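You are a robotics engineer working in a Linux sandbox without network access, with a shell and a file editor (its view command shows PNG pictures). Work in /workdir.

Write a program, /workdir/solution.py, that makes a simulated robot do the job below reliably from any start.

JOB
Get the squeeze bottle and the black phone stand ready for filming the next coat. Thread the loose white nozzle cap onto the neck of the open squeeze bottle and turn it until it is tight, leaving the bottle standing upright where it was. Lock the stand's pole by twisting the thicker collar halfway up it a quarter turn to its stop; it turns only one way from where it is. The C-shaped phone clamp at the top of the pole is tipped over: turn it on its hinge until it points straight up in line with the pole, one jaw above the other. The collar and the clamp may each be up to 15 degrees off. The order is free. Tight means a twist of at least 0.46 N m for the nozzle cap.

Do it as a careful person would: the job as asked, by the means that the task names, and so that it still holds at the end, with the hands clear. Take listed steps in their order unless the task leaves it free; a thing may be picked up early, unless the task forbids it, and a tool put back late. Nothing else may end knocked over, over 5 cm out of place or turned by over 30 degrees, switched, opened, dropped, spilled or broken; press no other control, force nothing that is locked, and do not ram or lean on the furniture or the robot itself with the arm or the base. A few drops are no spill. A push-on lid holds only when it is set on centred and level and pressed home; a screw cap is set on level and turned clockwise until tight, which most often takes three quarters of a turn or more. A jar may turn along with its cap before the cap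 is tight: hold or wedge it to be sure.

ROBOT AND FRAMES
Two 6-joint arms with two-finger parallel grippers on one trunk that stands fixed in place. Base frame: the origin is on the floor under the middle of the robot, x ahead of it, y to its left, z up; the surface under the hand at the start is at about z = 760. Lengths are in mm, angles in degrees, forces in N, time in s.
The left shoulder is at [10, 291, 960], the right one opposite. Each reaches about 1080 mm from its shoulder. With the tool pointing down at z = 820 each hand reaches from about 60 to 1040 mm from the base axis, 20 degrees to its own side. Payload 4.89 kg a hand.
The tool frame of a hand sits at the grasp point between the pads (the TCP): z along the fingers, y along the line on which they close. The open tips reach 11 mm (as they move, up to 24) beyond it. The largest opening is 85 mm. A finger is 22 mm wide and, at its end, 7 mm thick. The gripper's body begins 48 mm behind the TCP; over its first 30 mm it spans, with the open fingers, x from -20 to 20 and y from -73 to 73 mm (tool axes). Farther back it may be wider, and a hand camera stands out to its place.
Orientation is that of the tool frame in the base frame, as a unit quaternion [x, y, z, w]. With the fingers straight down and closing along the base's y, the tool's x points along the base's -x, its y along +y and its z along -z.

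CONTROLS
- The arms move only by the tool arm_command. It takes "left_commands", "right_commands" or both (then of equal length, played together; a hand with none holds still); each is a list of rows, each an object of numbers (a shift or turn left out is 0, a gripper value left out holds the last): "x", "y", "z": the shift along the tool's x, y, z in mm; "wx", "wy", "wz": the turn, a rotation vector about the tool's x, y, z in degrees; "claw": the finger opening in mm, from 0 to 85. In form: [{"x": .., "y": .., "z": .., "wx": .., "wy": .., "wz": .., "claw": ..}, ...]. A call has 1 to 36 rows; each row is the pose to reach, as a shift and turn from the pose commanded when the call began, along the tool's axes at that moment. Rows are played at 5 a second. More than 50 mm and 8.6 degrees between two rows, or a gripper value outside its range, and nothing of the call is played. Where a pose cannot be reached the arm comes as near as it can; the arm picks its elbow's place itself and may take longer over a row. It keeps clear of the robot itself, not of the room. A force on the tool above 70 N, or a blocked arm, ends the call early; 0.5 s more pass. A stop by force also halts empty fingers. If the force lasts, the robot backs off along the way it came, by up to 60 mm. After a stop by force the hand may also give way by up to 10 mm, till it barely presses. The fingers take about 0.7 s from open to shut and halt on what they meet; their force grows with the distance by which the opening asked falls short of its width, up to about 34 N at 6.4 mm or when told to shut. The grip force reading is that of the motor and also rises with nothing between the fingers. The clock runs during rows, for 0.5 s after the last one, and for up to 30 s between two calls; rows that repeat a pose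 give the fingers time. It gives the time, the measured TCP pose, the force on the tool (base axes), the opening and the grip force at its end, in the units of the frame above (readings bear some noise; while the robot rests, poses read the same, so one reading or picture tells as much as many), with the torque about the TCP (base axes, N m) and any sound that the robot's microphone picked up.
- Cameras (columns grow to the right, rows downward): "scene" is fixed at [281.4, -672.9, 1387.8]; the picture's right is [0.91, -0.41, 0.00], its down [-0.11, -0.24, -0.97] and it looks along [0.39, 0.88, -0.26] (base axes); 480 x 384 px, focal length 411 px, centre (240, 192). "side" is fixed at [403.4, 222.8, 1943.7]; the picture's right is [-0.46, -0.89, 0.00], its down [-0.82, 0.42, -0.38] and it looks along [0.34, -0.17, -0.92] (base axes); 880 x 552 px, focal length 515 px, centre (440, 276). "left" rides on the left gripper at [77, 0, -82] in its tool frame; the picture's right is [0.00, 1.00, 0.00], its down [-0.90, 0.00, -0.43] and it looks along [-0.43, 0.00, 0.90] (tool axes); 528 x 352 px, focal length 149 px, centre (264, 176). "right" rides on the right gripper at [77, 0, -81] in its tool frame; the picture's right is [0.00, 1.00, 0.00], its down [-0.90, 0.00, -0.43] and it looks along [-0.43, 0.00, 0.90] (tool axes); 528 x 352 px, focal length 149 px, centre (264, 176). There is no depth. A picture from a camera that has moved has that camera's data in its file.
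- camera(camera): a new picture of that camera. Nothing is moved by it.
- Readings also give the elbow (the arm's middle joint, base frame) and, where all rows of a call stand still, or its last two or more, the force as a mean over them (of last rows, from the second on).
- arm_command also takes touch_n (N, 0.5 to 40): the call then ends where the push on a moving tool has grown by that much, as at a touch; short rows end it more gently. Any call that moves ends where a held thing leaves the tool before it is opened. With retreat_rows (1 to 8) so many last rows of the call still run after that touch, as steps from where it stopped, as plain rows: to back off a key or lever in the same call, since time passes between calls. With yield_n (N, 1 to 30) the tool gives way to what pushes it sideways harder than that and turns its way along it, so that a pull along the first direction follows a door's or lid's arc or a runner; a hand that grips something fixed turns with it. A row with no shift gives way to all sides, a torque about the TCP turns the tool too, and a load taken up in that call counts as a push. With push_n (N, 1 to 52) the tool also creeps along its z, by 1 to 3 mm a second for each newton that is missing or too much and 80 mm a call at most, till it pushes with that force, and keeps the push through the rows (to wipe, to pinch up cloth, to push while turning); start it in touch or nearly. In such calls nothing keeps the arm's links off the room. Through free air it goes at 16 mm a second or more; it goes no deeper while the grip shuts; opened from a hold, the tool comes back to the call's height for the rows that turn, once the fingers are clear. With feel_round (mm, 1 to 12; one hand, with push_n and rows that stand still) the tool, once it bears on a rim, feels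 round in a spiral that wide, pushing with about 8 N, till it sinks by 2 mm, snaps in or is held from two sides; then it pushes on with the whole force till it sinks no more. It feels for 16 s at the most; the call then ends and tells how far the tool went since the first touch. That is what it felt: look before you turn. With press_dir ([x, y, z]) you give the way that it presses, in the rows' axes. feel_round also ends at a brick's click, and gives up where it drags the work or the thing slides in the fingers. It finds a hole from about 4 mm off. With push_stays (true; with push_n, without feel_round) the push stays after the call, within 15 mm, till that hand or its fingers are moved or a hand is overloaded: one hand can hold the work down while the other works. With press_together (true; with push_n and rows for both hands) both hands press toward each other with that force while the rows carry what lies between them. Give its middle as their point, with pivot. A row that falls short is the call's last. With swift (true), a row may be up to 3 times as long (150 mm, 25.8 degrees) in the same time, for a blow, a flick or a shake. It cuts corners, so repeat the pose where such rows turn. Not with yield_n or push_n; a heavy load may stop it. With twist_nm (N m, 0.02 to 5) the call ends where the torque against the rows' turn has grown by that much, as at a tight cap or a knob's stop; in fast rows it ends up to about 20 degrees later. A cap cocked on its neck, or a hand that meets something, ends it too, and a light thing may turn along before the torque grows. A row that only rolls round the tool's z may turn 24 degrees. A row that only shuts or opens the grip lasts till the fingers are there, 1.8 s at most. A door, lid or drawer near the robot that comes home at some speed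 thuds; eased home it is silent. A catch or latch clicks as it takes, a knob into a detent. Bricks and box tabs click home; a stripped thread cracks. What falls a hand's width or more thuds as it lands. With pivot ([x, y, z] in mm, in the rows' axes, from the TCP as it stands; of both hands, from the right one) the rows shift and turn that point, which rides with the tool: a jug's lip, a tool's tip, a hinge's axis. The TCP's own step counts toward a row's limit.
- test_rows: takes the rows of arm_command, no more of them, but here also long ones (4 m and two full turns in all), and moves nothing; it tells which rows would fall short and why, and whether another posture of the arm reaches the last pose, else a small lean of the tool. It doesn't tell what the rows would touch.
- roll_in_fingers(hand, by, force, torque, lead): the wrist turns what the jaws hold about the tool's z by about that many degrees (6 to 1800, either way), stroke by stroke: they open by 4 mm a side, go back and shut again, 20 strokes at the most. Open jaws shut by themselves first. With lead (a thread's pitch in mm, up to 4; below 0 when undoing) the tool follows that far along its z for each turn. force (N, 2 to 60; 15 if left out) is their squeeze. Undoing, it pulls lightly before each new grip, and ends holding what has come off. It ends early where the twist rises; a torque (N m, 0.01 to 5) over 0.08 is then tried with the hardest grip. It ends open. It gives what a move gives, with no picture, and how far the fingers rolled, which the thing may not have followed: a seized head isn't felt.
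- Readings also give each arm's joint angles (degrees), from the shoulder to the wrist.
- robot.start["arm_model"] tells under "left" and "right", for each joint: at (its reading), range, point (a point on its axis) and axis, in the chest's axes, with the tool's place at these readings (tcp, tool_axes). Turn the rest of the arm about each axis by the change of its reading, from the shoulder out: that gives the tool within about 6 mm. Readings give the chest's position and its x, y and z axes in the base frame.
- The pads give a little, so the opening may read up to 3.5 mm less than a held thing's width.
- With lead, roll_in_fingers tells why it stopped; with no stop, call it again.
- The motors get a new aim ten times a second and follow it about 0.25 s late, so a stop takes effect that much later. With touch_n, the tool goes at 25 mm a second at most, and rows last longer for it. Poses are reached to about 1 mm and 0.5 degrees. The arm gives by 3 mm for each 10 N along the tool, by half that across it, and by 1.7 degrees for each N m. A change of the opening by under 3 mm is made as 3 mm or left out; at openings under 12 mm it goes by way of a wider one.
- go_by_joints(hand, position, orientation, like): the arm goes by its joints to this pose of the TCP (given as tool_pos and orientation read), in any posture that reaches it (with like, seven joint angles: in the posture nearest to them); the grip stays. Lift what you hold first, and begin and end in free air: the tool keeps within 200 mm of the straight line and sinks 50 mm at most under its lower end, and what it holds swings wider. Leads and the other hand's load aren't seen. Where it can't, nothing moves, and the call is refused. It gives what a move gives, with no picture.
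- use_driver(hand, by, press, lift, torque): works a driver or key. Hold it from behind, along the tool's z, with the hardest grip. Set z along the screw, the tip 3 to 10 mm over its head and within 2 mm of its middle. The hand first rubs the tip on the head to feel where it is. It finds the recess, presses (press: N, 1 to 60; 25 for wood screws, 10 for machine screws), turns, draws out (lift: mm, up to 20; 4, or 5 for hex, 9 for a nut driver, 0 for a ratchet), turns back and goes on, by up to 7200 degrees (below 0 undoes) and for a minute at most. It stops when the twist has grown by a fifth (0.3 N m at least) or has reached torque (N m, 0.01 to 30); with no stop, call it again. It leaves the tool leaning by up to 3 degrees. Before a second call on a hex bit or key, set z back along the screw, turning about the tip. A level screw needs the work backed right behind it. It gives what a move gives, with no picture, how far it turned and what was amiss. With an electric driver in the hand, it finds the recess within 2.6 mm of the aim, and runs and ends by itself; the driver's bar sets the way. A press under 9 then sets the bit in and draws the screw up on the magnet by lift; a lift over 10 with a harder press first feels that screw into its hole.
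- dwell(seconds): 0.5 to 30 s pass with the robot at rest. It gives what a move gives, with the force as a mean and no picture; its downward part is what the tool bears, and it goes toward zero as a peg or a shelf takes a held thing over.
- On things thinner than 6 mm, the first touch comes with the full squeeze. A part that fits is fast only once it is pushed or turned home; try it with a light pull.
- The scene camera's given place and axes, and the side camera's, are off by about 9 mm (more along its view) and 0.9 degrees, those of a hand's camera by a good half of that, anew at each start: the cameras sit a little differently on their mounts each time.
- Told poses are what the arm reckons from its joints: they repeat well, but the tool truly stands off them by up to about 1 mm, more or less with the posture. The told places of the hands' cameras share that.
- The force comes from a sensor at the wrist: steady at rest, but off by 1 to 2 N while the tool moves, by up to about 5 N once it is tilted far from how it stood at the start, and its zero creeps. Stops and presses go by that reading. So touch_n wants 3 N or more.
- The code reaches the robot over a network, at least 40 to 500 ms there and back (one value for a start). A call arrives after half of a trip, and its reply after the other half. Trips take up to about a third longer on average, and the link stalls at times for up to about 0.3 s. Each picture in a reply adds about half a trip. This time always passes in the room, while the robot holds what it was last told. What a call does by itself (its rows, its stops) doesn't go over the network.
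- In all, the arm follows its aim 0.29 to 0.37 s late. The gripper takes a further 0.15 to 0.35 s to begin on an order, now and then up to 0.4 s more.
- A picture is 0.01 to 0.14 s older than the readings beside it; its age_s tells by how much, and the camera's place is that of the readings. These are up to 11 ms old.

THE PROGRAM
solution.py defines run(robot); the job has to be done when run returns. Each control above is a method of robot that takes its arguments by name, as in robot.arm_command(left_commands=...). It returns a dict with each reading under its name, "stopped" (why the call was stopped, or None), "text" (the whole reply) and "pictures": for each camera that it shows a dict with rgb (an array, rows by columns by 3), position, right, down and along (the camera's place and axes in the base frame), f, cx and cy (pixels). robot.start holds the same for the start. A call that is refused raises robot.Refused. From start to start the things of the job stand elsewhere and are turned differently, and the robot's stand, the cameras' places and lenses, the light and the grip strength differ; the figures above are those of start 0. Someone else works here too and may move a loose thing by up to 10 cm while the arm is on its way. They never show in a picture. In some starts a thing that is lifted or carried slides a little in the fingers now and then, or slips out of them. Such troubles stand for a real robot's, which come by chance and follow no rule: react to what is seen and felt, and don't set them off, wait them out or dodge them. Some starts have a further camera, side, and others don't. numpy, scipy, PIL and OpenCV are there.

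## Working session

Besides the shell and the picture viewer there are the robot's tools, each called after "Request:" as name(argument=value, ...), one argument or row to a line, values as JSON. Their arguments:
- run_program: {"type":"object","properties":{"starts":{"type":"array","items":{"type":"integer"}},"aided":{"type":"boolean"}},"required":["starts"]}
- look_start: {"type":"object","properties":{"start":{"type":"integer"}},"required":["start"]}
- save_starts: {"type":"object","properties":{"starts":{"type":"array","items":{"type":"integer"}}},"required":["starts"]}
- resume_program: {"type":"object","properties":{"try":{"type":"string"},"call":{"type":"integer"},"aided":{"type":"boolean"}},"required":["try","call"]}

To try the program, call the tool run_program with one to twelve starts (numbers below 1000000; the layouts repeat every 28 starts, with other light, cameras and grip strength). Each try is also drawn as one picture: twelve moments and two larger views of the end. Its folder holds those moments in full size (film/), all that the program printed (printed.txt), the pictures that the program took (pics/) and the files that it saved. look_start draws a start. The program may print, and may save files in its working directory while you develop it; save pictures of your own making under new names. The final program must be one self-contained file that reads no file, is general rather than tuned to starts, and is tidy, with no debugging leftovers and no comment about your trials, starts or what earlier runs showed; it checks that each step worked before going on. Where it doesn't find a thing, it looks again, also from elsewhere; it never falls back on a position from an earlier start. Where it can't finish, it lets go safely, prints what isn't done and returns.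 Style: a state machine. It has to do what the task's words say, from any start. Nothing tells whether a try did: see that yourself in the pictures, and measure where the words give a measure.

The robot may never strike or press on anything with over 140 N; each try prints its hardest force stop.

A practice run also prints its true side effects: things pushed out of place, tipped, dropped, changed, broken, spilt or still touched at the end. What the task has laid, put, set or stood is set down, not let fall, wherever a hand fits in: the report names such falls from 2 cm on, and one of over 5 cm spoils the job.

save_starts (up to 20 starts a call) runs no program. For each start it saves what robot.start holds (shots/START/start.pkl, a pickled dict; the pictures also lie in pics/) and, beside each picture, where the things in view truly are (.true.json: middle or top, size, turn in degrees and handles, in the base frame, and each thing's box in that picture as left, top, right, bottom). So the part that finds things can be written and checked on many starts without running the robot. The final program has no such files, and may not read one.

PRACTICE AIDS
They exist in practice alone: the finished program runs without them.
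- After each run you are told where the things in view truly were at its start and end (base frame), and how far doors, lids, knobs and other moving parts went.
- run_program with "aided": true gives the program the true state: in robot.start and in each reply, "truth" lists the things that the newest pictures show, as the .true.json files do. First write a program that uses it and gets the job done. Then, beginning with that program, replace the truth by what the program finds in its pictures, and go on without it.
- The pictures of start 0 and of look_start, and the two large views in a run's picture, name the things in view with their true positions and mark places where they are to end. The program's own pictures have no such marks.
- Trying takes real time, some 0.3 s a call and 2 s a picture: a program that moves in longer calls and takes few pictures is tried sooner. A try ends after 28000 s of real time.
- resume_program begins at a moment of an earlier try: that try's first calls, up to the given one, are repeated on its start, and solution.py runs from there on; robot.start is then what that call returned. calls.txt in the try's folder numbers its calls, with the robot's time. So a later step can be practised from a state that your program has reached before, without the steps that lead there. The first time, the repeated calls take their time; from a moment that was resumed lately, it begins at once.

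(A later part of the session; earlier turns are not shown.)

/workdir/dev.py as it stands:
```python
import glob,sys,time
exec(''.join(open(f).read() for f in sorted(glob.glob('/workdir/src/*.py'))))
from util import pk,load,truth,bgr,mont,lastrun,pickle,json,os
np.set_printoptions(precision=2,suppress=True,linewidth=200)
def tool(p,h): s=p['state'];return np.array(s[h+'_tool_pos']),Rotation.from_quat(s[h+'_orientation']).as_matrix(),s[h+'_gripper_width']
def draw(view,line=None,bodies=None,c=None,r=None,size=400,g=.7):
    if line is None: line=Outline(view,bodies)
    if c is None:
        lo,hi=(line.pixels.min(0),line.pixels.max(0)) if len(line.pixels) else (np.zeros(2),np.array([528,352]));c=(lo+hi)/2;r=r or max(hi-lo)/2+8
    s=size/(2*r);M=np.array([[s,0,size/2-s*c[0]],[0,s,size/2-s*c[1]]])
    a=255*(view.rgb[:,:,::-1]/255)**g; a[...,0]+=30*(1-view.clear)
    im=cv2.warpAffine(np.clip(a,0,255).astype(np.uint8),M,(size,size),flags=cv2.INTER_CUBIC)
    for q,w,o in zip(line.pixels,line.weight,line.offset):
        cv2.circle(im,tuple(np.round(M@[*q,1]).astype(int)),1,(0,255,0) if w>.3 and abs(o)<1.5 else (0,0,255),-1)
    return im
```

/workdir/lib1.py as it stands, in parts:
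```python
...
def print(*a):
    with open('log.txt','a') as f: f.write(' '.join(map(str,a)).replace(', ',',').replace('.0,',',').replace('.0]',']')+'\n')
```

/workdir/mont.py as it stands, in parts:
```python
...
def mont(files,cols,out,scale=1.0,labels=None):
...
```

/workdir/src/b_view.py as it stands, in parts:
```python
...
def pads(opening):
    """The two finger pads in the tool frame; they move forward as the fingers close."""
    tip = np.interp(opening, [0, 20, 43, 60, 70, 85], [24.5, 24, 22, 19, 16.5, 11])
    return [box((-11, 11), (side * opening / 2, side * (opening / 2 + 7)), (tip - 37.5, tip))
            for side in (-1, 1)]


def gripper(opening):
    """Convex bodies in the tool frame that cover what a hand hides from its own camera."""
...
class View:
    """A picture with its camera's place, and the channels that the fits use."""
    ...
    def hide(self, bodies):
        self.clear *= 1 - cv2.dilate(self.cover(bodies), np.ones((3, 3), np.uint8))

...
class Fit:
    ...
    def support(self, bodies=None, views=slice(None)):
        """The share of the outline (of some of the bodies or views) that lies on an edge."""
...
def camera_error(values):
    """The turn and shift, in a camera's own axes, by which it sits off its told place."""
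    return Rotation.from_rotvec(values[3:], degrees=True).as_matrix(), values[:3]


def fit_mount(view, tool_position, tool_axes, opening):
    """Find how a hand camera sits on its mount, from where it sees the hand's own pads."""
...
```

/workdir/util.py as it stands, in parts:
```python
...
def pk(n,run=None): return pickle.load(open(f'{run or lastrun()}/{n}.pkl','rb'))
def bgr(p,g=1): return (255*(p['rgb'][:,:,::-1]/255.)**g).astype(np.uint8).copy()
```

```bash
cd /workdir && cat lib1.py && cat ex7.py && cat util.py && cat mont.py && cat pr.sh
```

```text
import math, pickle
import numpy as np
from scipy.spatial.transform import Rotation as Rot

def unit(v):
    v=np.asarray(v,float); return v/np.linalg.norm(v)
def frame(z,x):
    z=unit(z); x=np.asarray(x,float); x=unit(x-z*(x@z)); return np.column_stack([x,np.cross(z,x),z])
def hd(a): a=math.radians(a); return np.array([math.cos(a),math.sin(a),0])
UP=np.array([0,0,1.])
def down(yaw=0): return frame(-UP,-hd(yaw))
def level(yaw,pitch=0):
    p=math.radians(pitch); return frame(hd(yaw)*math.cos(p)-UP*math.sin(p),UP)
def rot(ax,deg): return Rot.from_rotvec(unit(ax)*math.radians(deg)).as_matrix()
class A:
    last=None
    def __init__(s,robot,h):
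        s.r=robot; s.h=h; A.last=robot.start; s.fixed=False; s.sync()
    def meas(s):
        return np.array(A.last[s.h+'_tool_pos'],float),Rot.from_quat(A.last[s.h+'_orientation']).as_matrix()
    def sync(s): s.p,s.R=s.meas()
    def get(s,k): return np.array(A.last[s.h+'_'+k])
    def rows(s,poses,claw=None):
        out=[]
        for p,R in poses:
            d=s.R.T@(p-s.p); w=Rot.from_matrix(s.R.T@R).as_rotvec(degrees=True)
            r=dict(zip(('x','y','z','wx','wy','wz'),map(float,[*d,*w])))
            if claw is not None: r['claw']=claw
            out.append(r)
        return out
    def log(s,tag=''):
        l=A.last;h=s.h;o='left' if h=='right' else 'right'
        extra=[x for x in l['text'].split('\n') if not x.startswith(('left','right','time','chest'))]
        print(tag,h[0],l['time'],l[h+'_tool_pos'],'F',l[h+'_force'],'T',l[h+'_wrist_torque'],'w',l[h+'_gripper_width'],l[h+'_grip_force'],'q',[round(a) for a in l[h+'_joint angles']],'| o',l[o+'_force'],l[o+'_wrist_torque'],extra or '')
    def raw(s,rows,**kw):
        A.last=s.r.arm_command(**{s.h+'_commands':rows},**kw); s.log(); return A.last
    def play(s,poses,claw=None,**kw):
        r=s.raw(s.rows(poses,claw),**kw)
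        if s.fixed and not r['stopped']: s.p,s.R=poses[-1]
        else: s.sync()
        return r
    def move(s,p,R=None,claw=None,step=40,ang=8,**kw):
        p0,R0=s.p,s.R; p=np.asarray(p,float)
        if R is None:R=R0
        w=Rot.from_matrix(R0.T@R).as_rotvec()
        n=max(1,math.ceil(max(np.linalg.norm(p-p0)/step,math.degrees(np.linalg.norm(w))/ang)))
        ps=[(p0+(p-p0)*k/n,R0@Rot.from_rotvec(w*k/n).as_matrix()) for k in range(1,n+1)]
        for i in range(0,n,36):
            r=s.play(ps[i:i+36],claw,**kw)
            if r['stopped']:break
        return r
    def arc(s,c,ax,deg,ang=3,**kw):
        n=math.ceil(abs(deg)/ang)
        return s.play([(c+rot(ax,deg*k/n)@(s.p-c),rot(ax,deg*k/n)@s.R) for k in range(1,n+1)],**kw)
    def grip(s,w): return s.raw([{'claw':w}])
    def go(s,p,R,like=None):
        kw={} if like is None else {'like':[float(a) for a in like]}
        A.last=s.r.go_by_joints(hand=s.h,position=[float(a) for a in p],orientation=[float(a) for a in Rot.from_matrix(R).as_quat()],**kw); s.log('go'); s.sync(); return A.last
def pic(robot,c,name=None):
    r=robot.camera(camera=c); p=r['pictures'][c]
    if name: pickle.dump(dict(p,state={k:v for k,v in A.last.items() if k!='pictures'},truth=r.get('truth'),reply={k:v for k,v in r.items() if k!='pictures'}),open(name+'.pkl','wb'))
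    return p
def tr(r,n): return [t for t in r['truth'] if t['name']==n][0]
def show(robot):
    r=robot.camera(camera='scene')
    print('   ',[(t['name'][-6:],t['pivot'],t['axis'],t['now']) if 'pivot' in t else (t['name'],t['centre'],t.get('now'),t.get('yaw'),t.get('tilt')) for t in r['truth'] if any(k in t['name'] for k in('stand','holder','bottle','cap'))])
def print(*a):
    with open('log.txt','a') as f: f.write(' '.join(map(str,a)).replace(', ',',').replace('.0,',',').replace('.0]',']')+'\n')
def run(robot):
    L=A(robot,'left');R=A(robot,'right')
    T={t['name']:t for t in robot.start['truth']}
    C=np.array(T['stand twist clutch']['pivot'])
    T['nozzle cap']={'centre':list(C-[862,53,971]+[450,50,784]),'yaw':-90,'tilt':0}
    def P(c,n):
        r=robot.camera(camera=c); p=r['pictures'][c]
        T.update({t['name']:t for t in r['truth']})
        pickle.dump(dict(p,state={k:v for k,v in A.last.items() if k not in('pictures','truth')},truth=dict(T)),open(n+'.pkl','wb'))
        print('PIC',n,[(T[k]['centre'],T[k].get('yaw'),T[k].get('tilt')) for k in('nozzle cap','squeeze bottle')],T['stand twist clutch']['pivot'],T['stand twist clutch']['now'],T['phone holder']['now'])
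    def xy(n): return np.array(T[n]['centre'])*[1,1,0]
    R.go([430,-200,1100],level(40,10),like=[0,-10,0,120,20,-55,0]); P('right','r_survey')
    L.move([450,170,1080],down(0)); P('left','l_survey')
    L.move(xy('nozzle cap')+UP*900+hd(40)*40,down(40)); P('left','l_cap1')
    ya=T['nozzle cap']['yaw']+166
    L.move(xy('nozzle cap')+UP*835,down(ya)); P('left','l_cap2')
    L.move(xy('nozzle cap')+UP*835,down(ya),claw=65)
    L.move(xy('nozzle cap')+UP*785,step=10,touch_n=5)
    L.grip(0); P('left','l_held1')
    L.move(L.p+UP*230); 
    L.move([430,380,1060],down(150)); P('left','l_held2')
    Bo=xy('squeeze bottle')
    R.move(Bo-hd(30)*170+UP*1000,level(30)); P('right','r_bot1'); Bo=xy('squeeze bottle')
    R.move(Bo-hd(30)*100+UP*850,level(30)); P('right','r_bot2'); Bo=xy('squeeze bottle')
    R.move(Bo-hd(30)*70+UP*850,level(30))
    R.move(Bo+UP*850,level(30),step=15); P('right','r_bot3')
    R.grip(0); R.fixed=True; P('right','r_bot4'); Bo=xy('squeeze bottle')
    L.move(Bo+UP*1000,down(150)); 
    L.move(Bo+UP*960,step=15); P('right','r_set'); P('left','l_held3')
    L.move(Bo+UP*930,step=2,touch_n=4)
    L.raw([{},{},{}],push_n=6,feel_round=6)
    for k in range(5):
        r=L.raw([{'wz':10*(i+1)} for i in range(18)],push_n=5,twist_nm=0.2)
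        if r['stopped']: break
        L.grip(56)
        L.raw([{'z':-25},{'z':-55}]+[{'z':-55,'wz':-20*(i+1)} for i in range(9)]+[{'z':-55,'wz':-180},{'z':-35,'wz':-180},{'z':-15,'wz':-180},{'z':-1,'wz':-180}])
        L.grip(0)
    for k in range(12):
        L.raw([{'wz':2},{'wz':4},{'wz':4},{'wz':4}])
        if L.get('wrist_torque')[2]>.7: break
    L.grip(56); L.sync(); L.move(L.p+UP*80); P('right','r_done'); P('left','l_done')
    R.grip(85); R.fixed=False; R.sync(); R.move(R.p-R.R[:,2]*100,step=25)
    L.move([450,380,1200],down(0),claw=85)
    R.move(R.p+UP*230)
    C=np.array(T['stand twist clutch']['pivot']); 
    R.move(C-hd(55)*200+UP*150,level(55)); P('right','r_stand1')
    L.go(C-hd(-45)*220+UP*170,level(-45),like=[0,20,0,90,20,-50,0]); P('left','l_stand1')
    C=np.array(T['stand twist clutch']['pivot']); H=np.array(T['phone holder']['pivot'])
    y=unit(T['phone holder']['axis']); u=rot(y,79.3)@UP
    al=math.radians(50)
    z=u*math.cos(al)-y*math.sin(al); G=H+u*28+y*11
    Rg=frame(z,u)
    R.move(C-hd(55)*100+UP*175,level(55)); P('right','r_stand2')
    R.move(C-hd(55)*100+UP*10,level(55)); P('right','r_stand3')
    R.move(C+UP*5,step=15)
    R.grip(0); R.fixed=True
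    L.move(G-z*90,Rg); P('left','l_stand2')
    L.move(G-z*3,Rg,claw=60,step=15)
    L.grip(0); L.fixed=True
    L.arc(H,y,-86,twist_nm=0.6)
    for k in range(4):
        r=R.arc(C,UP,-35,ang=2,twist_nm=0.5)
        R.grip(60)
        if r['stopped']: break
        R.move(C+UP*5,level(55))
        R.grip(0)
    L.grip(60); L.fixed=R.fixed=False
    L.move(L.p-L.R[:,2]*90,step=20,claw=85); R.move(R.p-R.R[:,2]*90,step=20); P('left','l_up1')
    L.move(C-hd(-45)*220+UP*170,level(-45)); P('left','l_up2')
    R.move(C-hd(55)*150+UP*175,level(55),claw=85); P('right','r_up')
import json,glob,pickle,numpy as np,cv2
from mont import mont
def load(s): return pickle.load(open(f'/workdir/shots/{s}/start.pkl','rb'))
def truth(s):
    th={}
    for f in glob.glob(f'/workdir/shots/{s}/pics/*.true.json'):
        for t in json.load(open(f))['things']: th[t['name']]=t
    return th
def proj(p,X):
    d=np.asarray(X,float)-np.asarray(p['position'])
    z=d@np.asarray(p['along'])
    return np.stack([p['cx']+p['f']*(d@np.asarray(p['right']))/z,p['cy']+p['f']*(d@np.asarray(p['down']))/z],-1)
def crop(p,X,r,size=320,gamma=1):
    u,v=proj(p,X); z=(np.asarray(X)-p['position'])@p['along']; h=r*p['f']/z
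    s=size/(2*h)
    M=np.array([[s,0,size/2-s*u],[0,s,size/2-s*v]])
    im=cv2.warpAffine(p['rgb'][:,:,::-1].copy(),M,(size,size),flags=cv2.INTER_CUBIC)
    if gamma!=1: im=(255*(im/255.)**gamma).astype(np.uint8)
    return im
def ray(p,u,v):
    d=np.asarray(p['along'])+(u-p['cx'])/p['f']*np.asarray(p['right'])+(v-p['cy'])/p['f']*np.asarray(p['down'])
    return d/np.linalg.norm(d)
def onz(p,u,v,z):
    d=ray(p,u,v);o=np.asarray(p['position']);return o+d*(z-o[2])/d[2]
def ortho(p,z,x0,x1,y0,y1,res=1.0):
    xs=np.arange(x1,x0,-res);ys=np.arange(y1,y0,-res)
    X,Y=np.meshgrid(xs,ys,indexing='ij')
    uv=proj(p,np.stack([X,Y,np.full_like(X,z)],-1)).astype(np.float32)
    return cv2.remap(p['rgb'][:,:,::-1].copy(),uv[...,0],uv[...,1],cv2.INTER_LINEAR)
import os
def lastrun(k=-1): return sorted(glob.glob('/workdir/runs/*'),key=lambda s:int(os.path.basename(s).split('_')[0]))[k]
def pk(n,run=None): return pickle.load(open(f'{run or lastrun()}/{n}.pkl','rb'))
def bgr(p,g=1): return (255*(p['rgb'][:,:,::-1]/255.)**g).astype(np.uint8).copy()
import sys,cv2,numpy as np
def mont(files,cols,out,scale=1.0,labels=None):
    ims=[cv2.imread(f) if isinstance(f,str) else f for f in files]
    if scale!=1: ims=[cv2.resize(i,None,fx=scale,fy=scale,interpolation=cv2.INTER_AREA if scale<1 else cv2.INTER_CUBIC) for i in ims]
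    h=max(i.shape[0] for i in ims);w=max(i.shape[1] for i in ims)
    rows=(len(ims)+cols-1)//cols
    M=np.zeros((rows*h,cols*w,3),np.uint8)
    for k,i in enumerate(ims):
        i=i.copy()
        if labels: cv2.putText(i,str(labels[k]),(4,16),0,0.55,(0,255,255),2)
        M[k//cols*h:k//cols*h+i.shape[0],k%cols*w:k%cols*w+i.shape[1]]=i
    cv2.imwrite(out,M)
cat $(ls -d runs/* | sort -V | tail -${1:-1} | head -1)/log.txt
```

```bash
cd /workdir && cat > t1.py <<'E'
from dev import *
r='runs/009_start7'
names='r_survey l_survey l_cap1 l_cap2 l_held1 l_held2 r_bot1 r_bot2 r_bot3 r_bot4 r_set l_held3 r_done l_done r_stand1 l_stand1 r_stand2 r_stand3 l_stand2 l_up1 l_up2 r_up'.split()
mont([bgr(pk(n,r),.8) for n in names],4,'v/a.png',.9,names)
E
python t1.py; ls start0/pics
```

```text
000_left.json
000_left.png
000_right.json
000_right.png
000_scene.json
000_scene.png
000_side.json
000_side.png
```

View /workdir/v/a.png

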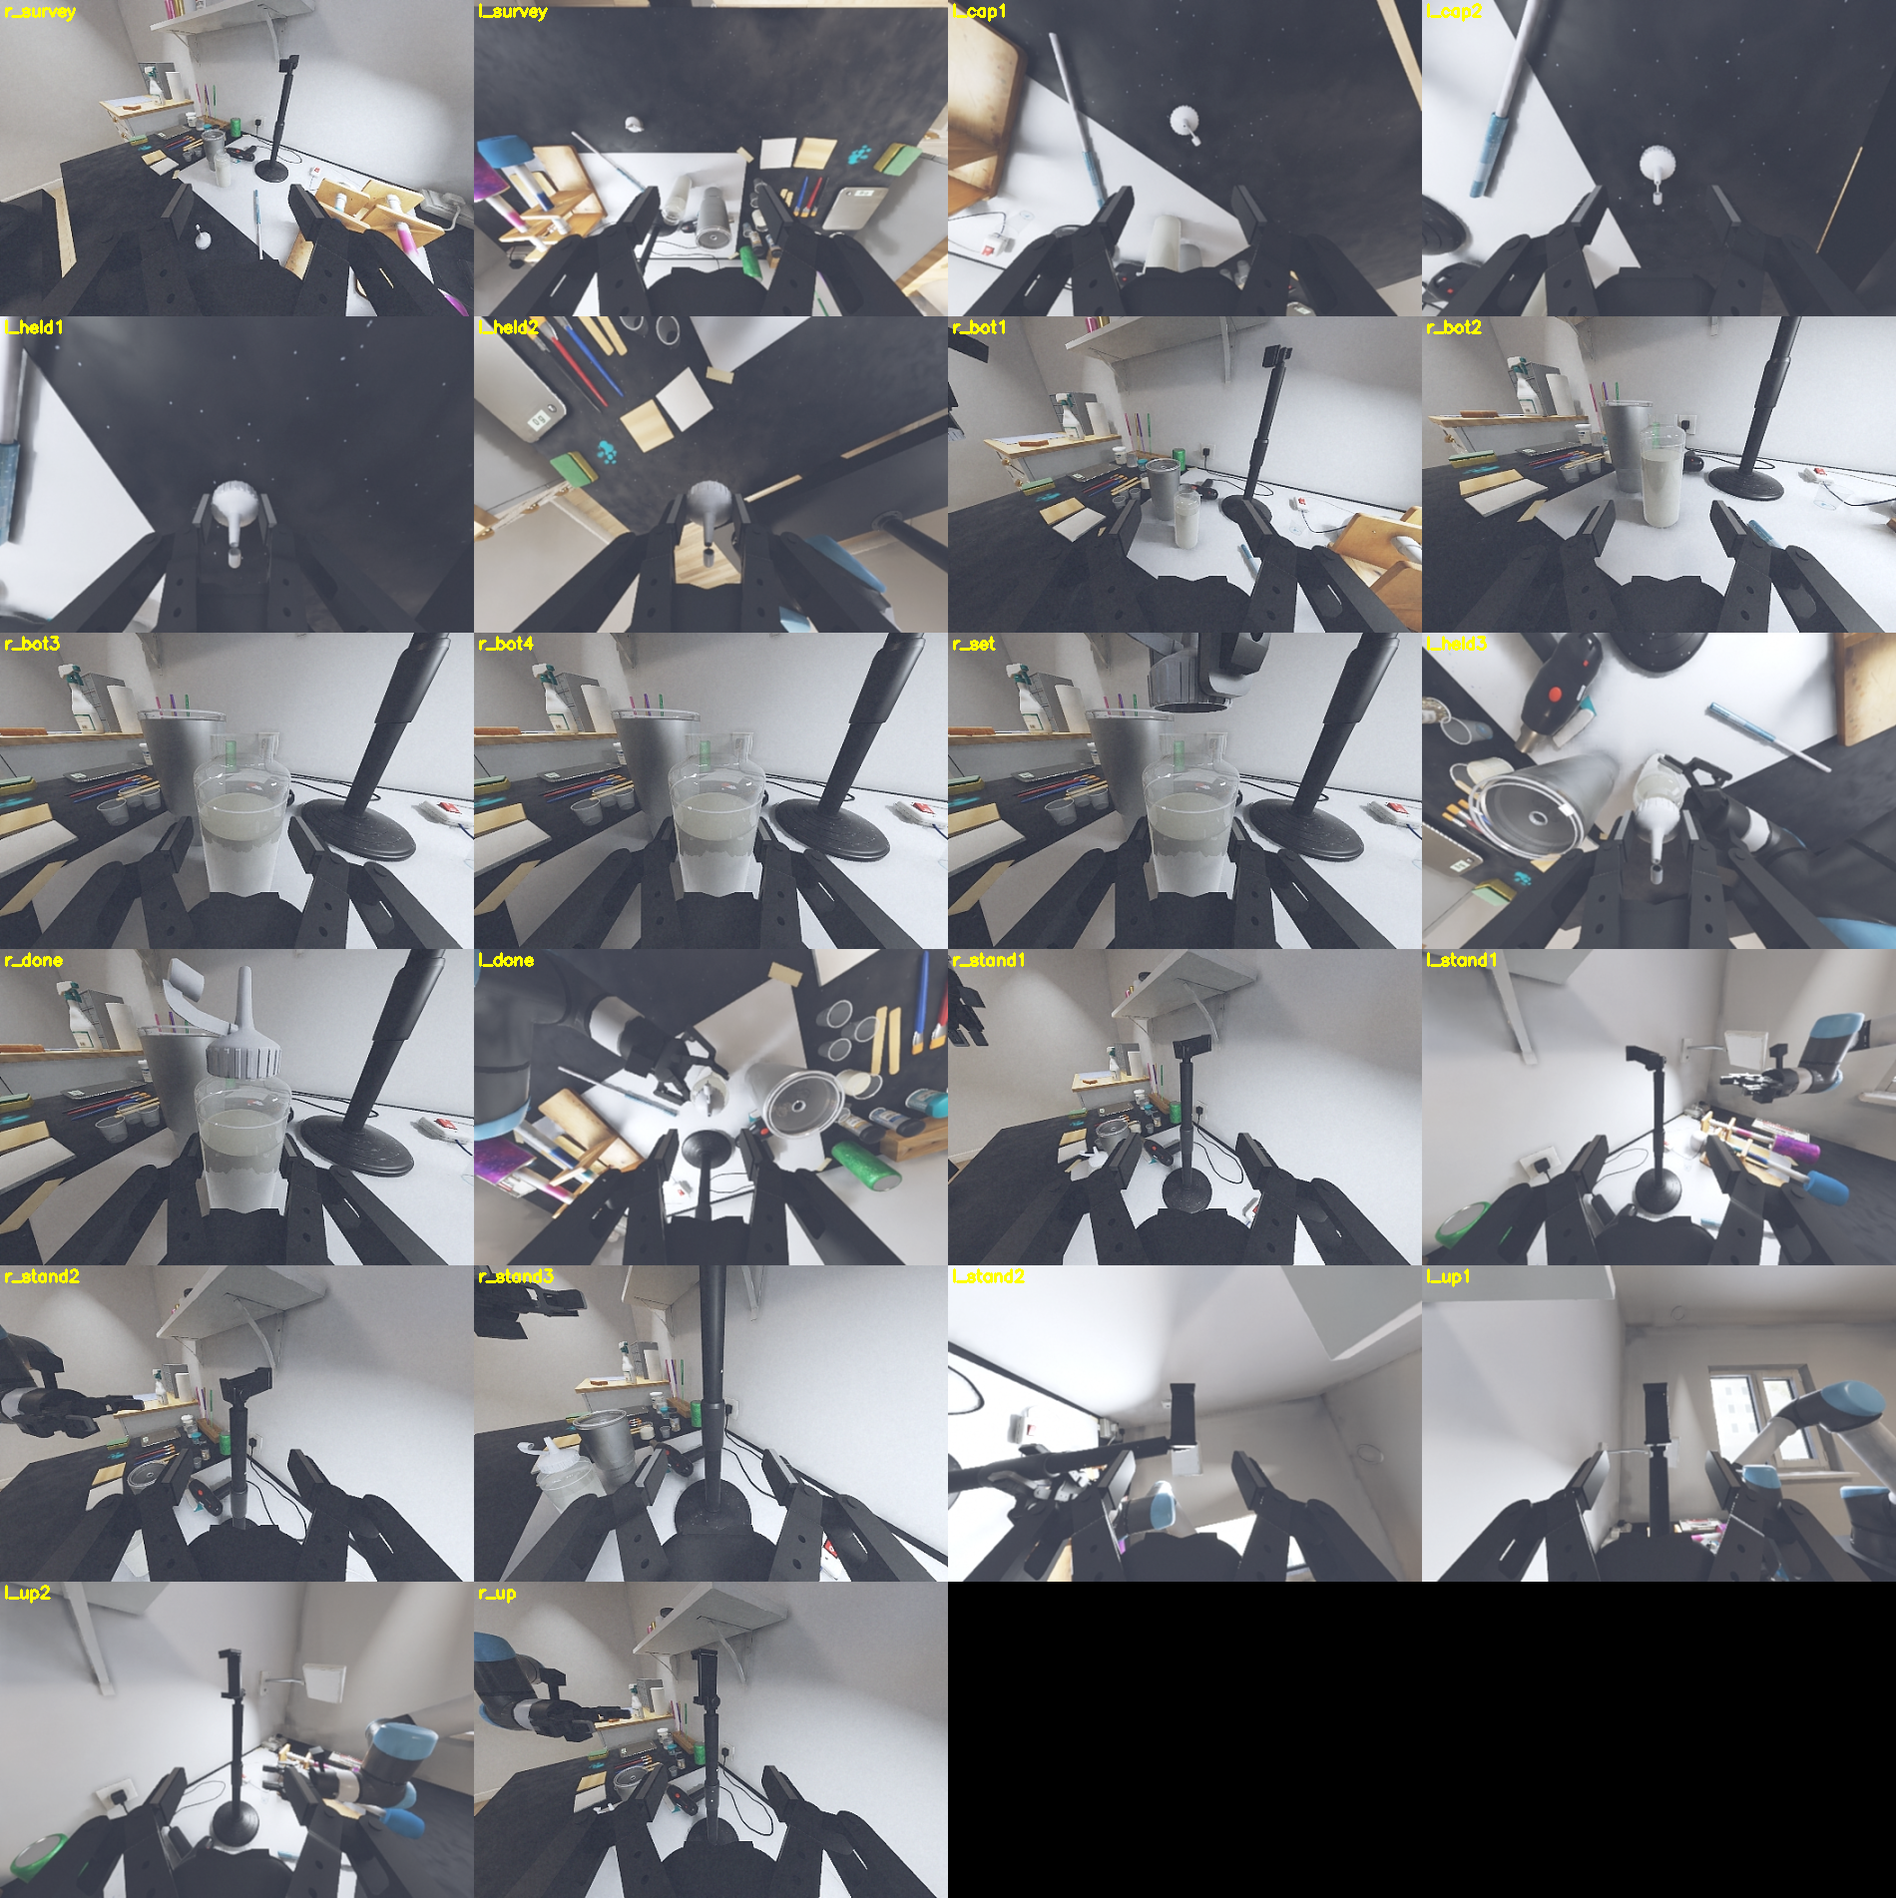

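View /workdir/start0/pics/000_scene.png

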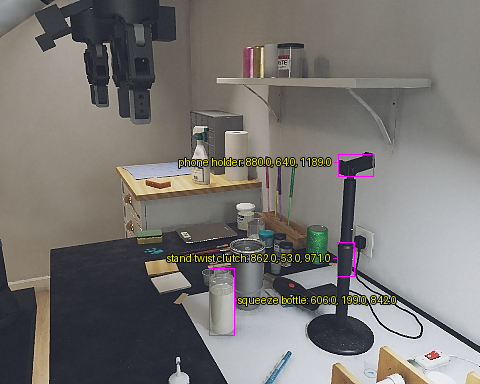

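```bash
cd /workdir && cat > t2.py <<'E'
from dev import *
BA={(1,'l'):(3.0,1.1,-3.2,.05,.44,.71),(1,'r'):(-0.3,2.6,2.1,-.36,.02,0),(7,'l'):(0.4,-1.8,0.8,0,.18,0),(7,'r'):(-3.4,-0.7,-0.5,.23,.02,-.12),(12,'l'):(6.2,2.0,0.8,.04,.2,.18),(12,'r'):(-2.4,-2.7,1.1,.07,-.32,.36)}
ims=[]
for (s,h),b in BA.items():
    p=pk(h+'_1',f'runs/010_start{s}');H={'l':'left','r':'right'}[h]
    v=View(p);P,R,w=tool(p,H)
    tw,sh=camera_error(np.array(b)); v.origin=v.origin+v.axes@sh; v.axes=v.axes@tw
    ims.append(draw(v,bodies=[P+q@R.T for q in pads(w)],c=(190,232),r=40,size=480,g=.6))
    ims.append(draw(v,bodies=[P+q@R.T for q in pads(w)],c=(338,232),r=40,size=480,g=.6))
mont(ims,4,'v/a.png')
E
python t2.py
```

```text
(no output)
```

View /workdir/v/a.png

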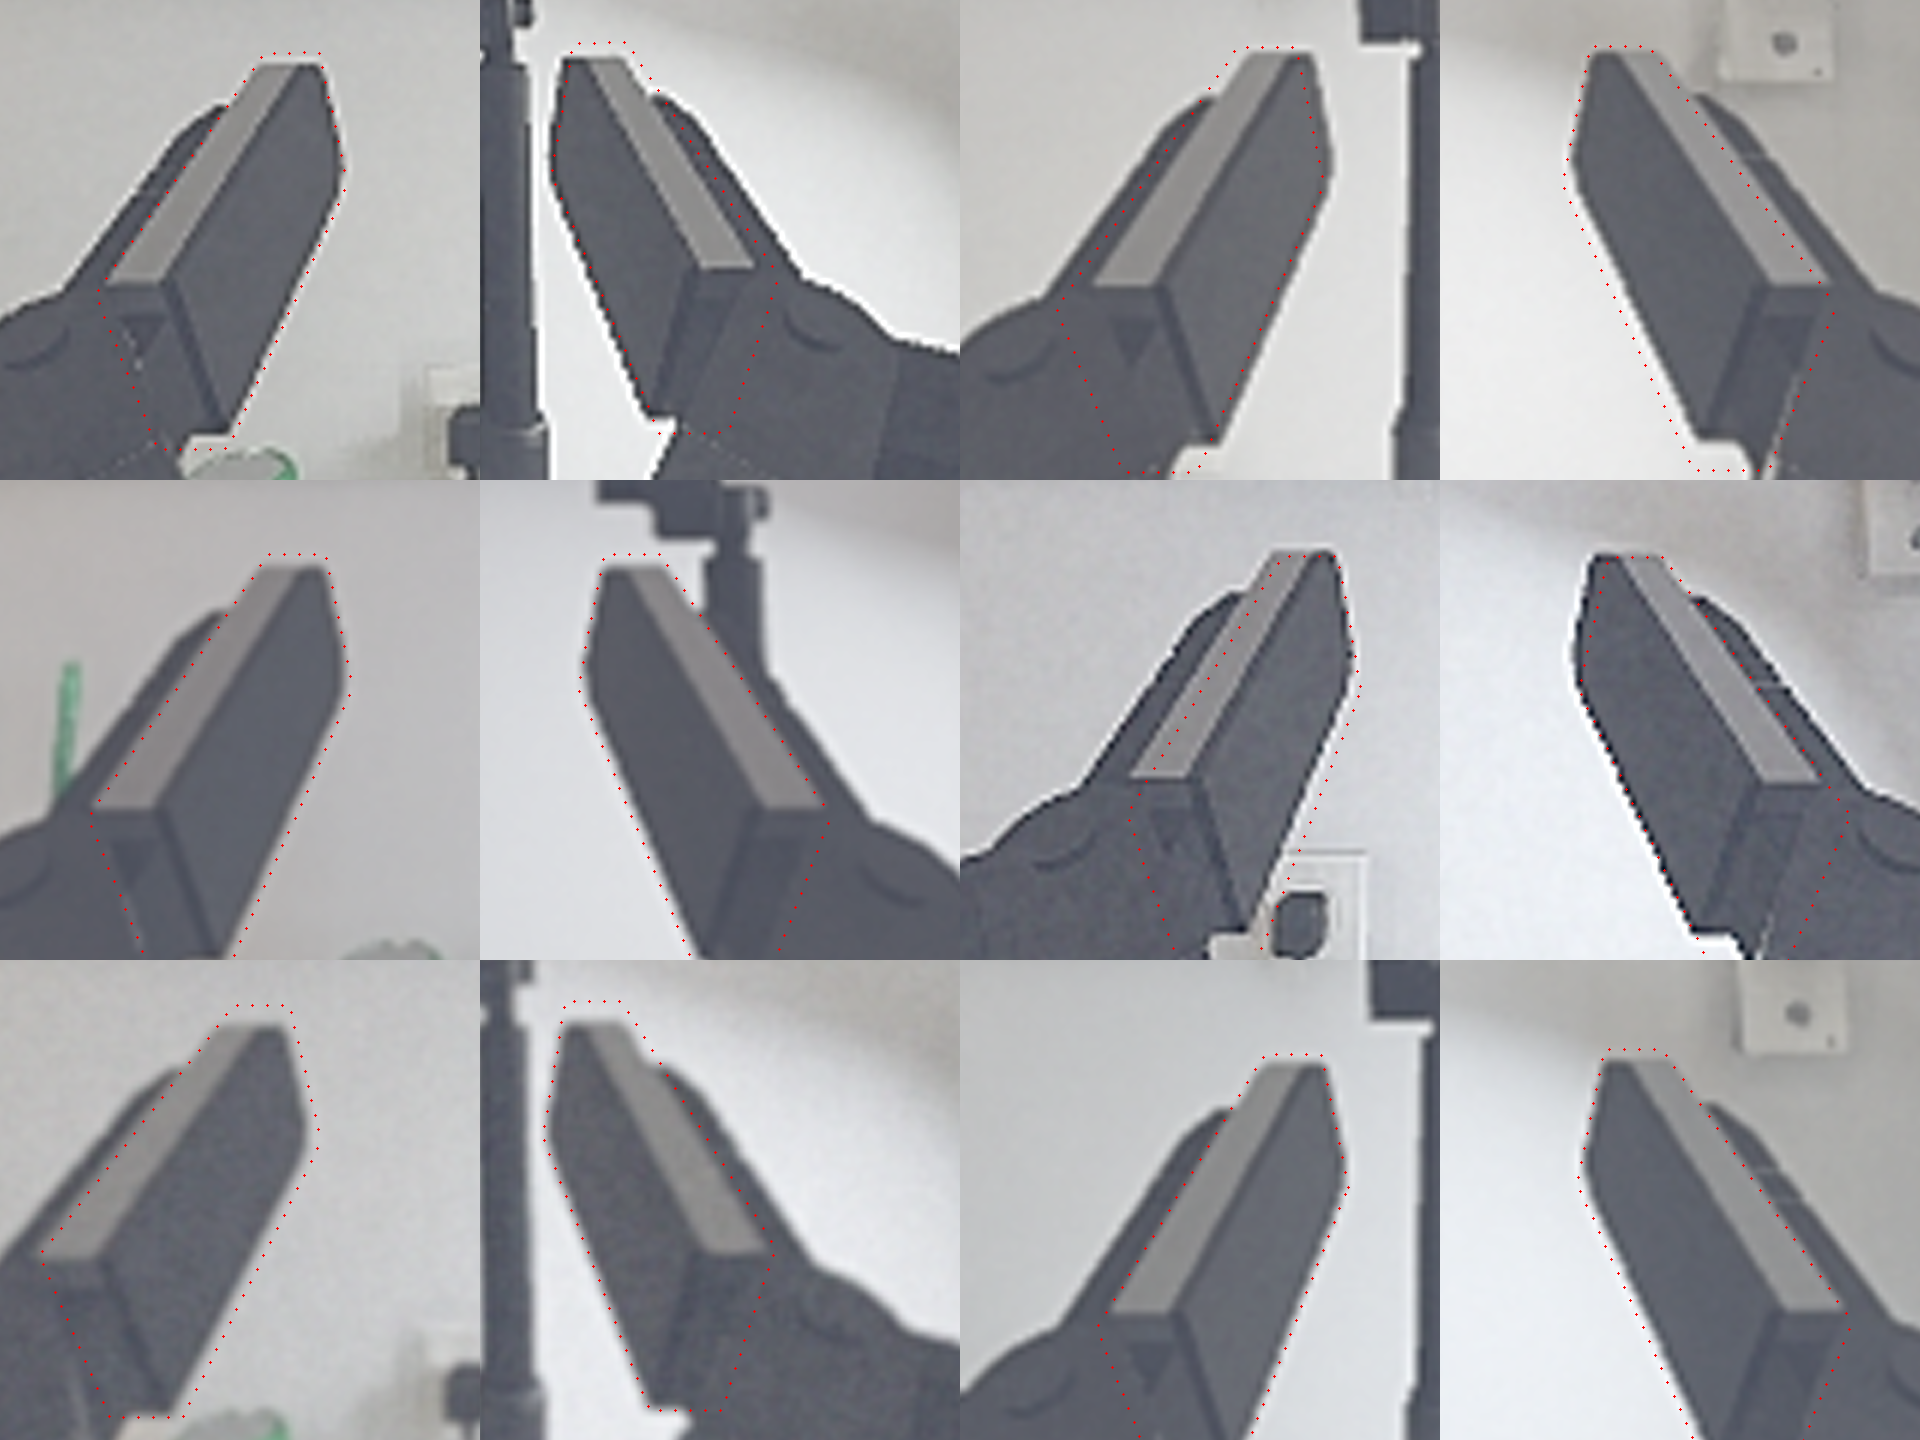

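```bash
cd /workdir && cat > t2.py <<'E'
from dev import *
import dev
BA={(1,'l'):(3.0,1.1,-3.2,.05,.44,.71),(1,'r'):(-0.3,2.6,2.1,-.36,.02,0),(7,'l'):(0.4,-1.8,0.8,0,.18,0),(7,'r'):(-3.4,-0.7,-0.5,.23,.02,-.12),(12,'l'):(6.2,2.0,0.8,.04,.2,.18),(12,'r'):(-2.4,-2.7,1.1,.07,-.32,.36)}
P_={k:pk(k[1]+'_1',f'runs/010_start{k[0]}') for k in BA}
def ev(q,show=False):
    tip,heel,hw,inn,th=q
    dev.pads=lambda o:[box((-hw,hw),(sd*(o/2+inn),sd*(o/2+th)),(heel,tip)) for sd in(-1,1)]
    E=[];ims=[];res=[]
    for (s,h),b in BA.items():
        p=P_[s,h];H={'l':'left','r':'right'}[h]
        v=View(p);P,R,w=tool(p,H)
        f=fit_mount(v,P,R,w)
        # error of where a point 150mm in front maps
        e=[]
        for X in ([0,30,100],[0,0,200]):
            t1,s1=camera_error(f.values);t2,s2=camera_error(np.array(b));e+=list(t1@X+s1-t2@X-s2)
        E.append(e);l=f.outlines[0];m=(l.weight>.5)&(abs(l.offset)<2);res.append(np.sqrt(np.mean(l.offset[m]**2)))
        if show:
            print(s,h,f.values,np.array(e),round(f.support(),2),round(res[-1],2))
            ims+=[draw(v,l,c=(190,232),r=40,size=320,g=.6),draw(v,l,c=(338,232),r=40,size=320,g=.6)]
    if show: mont(ims,4,'v/a.png')
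    return np.array(E),np.mean(res)
for q in [(11,-26.5,11,0,7),(10,-26,11,0,7),(10,-26,10.5,.3,7),(9.5,-26,10.5,.3,7),(9.5,-26,11,.3,7),(9,-26,10.5,.3,7),(9.5,-25.5,10.5,.3,7),(9.5,-26.5,10.5,.3,7),(10,-26,10,.3,7),(9.5,-26,10,.3,7)]:
    E,r=ev(q);print(q,E.mean(0),E.std(0),round(r,3))
ev((9.5,-26,10.5,.3,7),True)
E
python t2.py
```

```text
(11, -26.5, 11, 0, 7) [ 0.1   1.19 -0.22 -0.1   1.21 -0.22] [0.79 0.76 1.27 0.68 0.87 1.3 ] 0.482
(10, -26, 11, 0, 7) [ 0.09  1.03 -0.4  -0.1   1.03 -0.4 ] [0.82 0.68 1.05 0.72 0.81 1.09] 0.566
(10, -26, 10.5, 0.3, 7) [ 0.06  0.19 -1.14 -0.12  0.21 -1.13] [0.8  0.73 0.93 0.74 0.85 0.96] 0.487
(9.5, -26, 10.5, 0.3, 7) [ 0.07  0.27 -1.29 -0.15  0.29 -1.29] [0.79 0.68 0.97 0.71 0.83 0.99] 0.519
(9.5, -26, 11, 0.3, 7) [ 0.03  0.62 -1.12 -0.19  0.61 -1.12] [0.82 0.68 0.96 0.74 0.83 0.99] 0.677
(9, -26, 10.5, 0.3, 7) [ 0.04  0.31 -1.48 -0.19  0.34 -1.47] [0.78 0.73 0.91 0.72 0.86 0.93] 0.604
(9.5, -25.5, 10.5, 0.3, 7) [ 0.05  0.19 -1.03 -0.19  0.2  -1.03] [0.77 0.65 0.95 0.72 0.79 0.97] 0.593
(9.5, -26.5, 10.5, 0.3, 7) [ 0.06  0.39 -1.6  -0.12  0.41 -1.59] [0.8  0.75 0.92 0.73 0.86 0.94] 0.481
(10, -26, 10, 0.3, 7) [ 0.08 -0.   -1.55 -0.11  0.02 -1.54] [0.79 0.71 1.13 0.7  0.84 1.14] 0.46
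(9.5, -26, 10, 0.3, 7) [ 0.08  0.16 -1.94 -0.14  0.19 -1.92] [0.8  0.77 1.14 0.73 0.89 1.15] 0.539
1 l [ 3.97  0.43 -5.51 -0.03  0.04  0.27] [ 0.51 -0.54 -2.35 -0.42 -0.41 -2.31] 0.85 0.58
1 r [-1.64  3.67 -0.44 -0.01  0.02  0.03] [-1.35  0.46 -2.35 -1.33 -0.16 -2.54] 0.95 0.53
7 l [ 0.94 -1.58  0.45  0.    0.    0.13] [ 0.17  0.22 -0.35 -0.08  0.21 -0.35] 0.9 0.42
7 r [-2.23  0.41 -2.34 -0.03 -0.   -0.13] [ 1.14  1.55 -1.98  1.09  2.   -1.84] 0.91 0.5
12 l [ 6.81  1.58  0.82  0.03  0.02 -0.07] [ 0.42 -0.4   0.02 -0.04 -0.38  0.02] 0.84 0.56
12 r [-3.48 -2.46  0.39  0.   -0.04  0.08] [-0.45  0.36 -0.74 -0.11  0.48 -0.71] 0.9 0.51
```

```bash
cd /workdir && python - <<'E'
import re
s=open('src/b_view.py').read()
s=s.replace("[24.5, 24, 22, 19, 16.5, 11])","[24, 23.5, 21.5, 18.5, 16, 10.5])").replace("box((-11, 11), (side * opening / 2, side * (opening / 2 + 7)), (tip - 37.5, tip))","box((-10.5, 10.5), (side * (opening / 2 + 0.15), side * (opening / 2 + 7)), (tip - 36.5, tip))")
open('src/b_view.py','w').write(s)
E
cat ex8.py; cat > t1.py <<'E'
from dev import *
ims=[]
for s in (1,12):
  for h,H in(('l','left'),('r','right')):
    p=pk(h+'_1',f'runs/010_start{s}');v=View(p);P,R,w=tool(p,H);print(P,R[:,2]);v.hide([P+b@R.T for b in gripper(w)])
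    im=bgr(p,.7);im[...,2]=np.clip(im[...,2]+60*(1-v.clear),0,255);ims.append(im)
for n,H in(('r_bot4','right'),('l_held3','left')):
    p=pk(n,'runs/009_start7');v=View(p);P,R,w=tool(p,H);v.hide([P+b@R.T for b in gripper(w)])
    im=bgr(p,.7);im[...,2]=np.clip(im[...,2]+60*(1-v.clear),0,255);ims.append(im)
mont(ims,2,'v/a.png',1.6)
E
python t1.py
```

```text
def run(robot):
    L=A(robot,'left');R=A(robot,'right')
    L.move([300,480,1300])
    for H,sg in((R,-1),(L,1)):
        c=np.array([560,60+sg*100,1120.])
        H.go(c,level(0),like=[20,10,0,110,20,-110,0])
        k=0
        for d,y,p,r in [((0,0,0),0,0,0),((0,0,60),0,-30,0),((-40,60*sg,0),-25*sg,10,35),((30,-50*sg,-30),-10*sg,25,-35),((-60,0,-60),15*sg,0,-50),((20,90*sg,-40),-35*sg,-15,0),((0,-60*sg,20),0,15,60),((-50,20,-50),-20*sg,30,10),((50,30,-60),10*sg,-10,25)]:
            Rr=level(y,p)@rot(UP,r)
            H.move(c+d,Rr); H.raw([{},{}]); pic(robot,H.h,f'{H.h[0]}_{k}'); k+=1
        H.move([450,sg*400,1200],level(-sg*10))
[ 559.2  160.  1179.9] [0.87 0.01 0.5 ]
[ 559.1  -39.2 1180. ] [0.87 0.   0.5 ]
[ 561.1  160.1 1179.9] [0.87 0.   0.5 ]
[ 560.1  -40.3 1179.6] [ 0.87 -0.    0.5 ]
```

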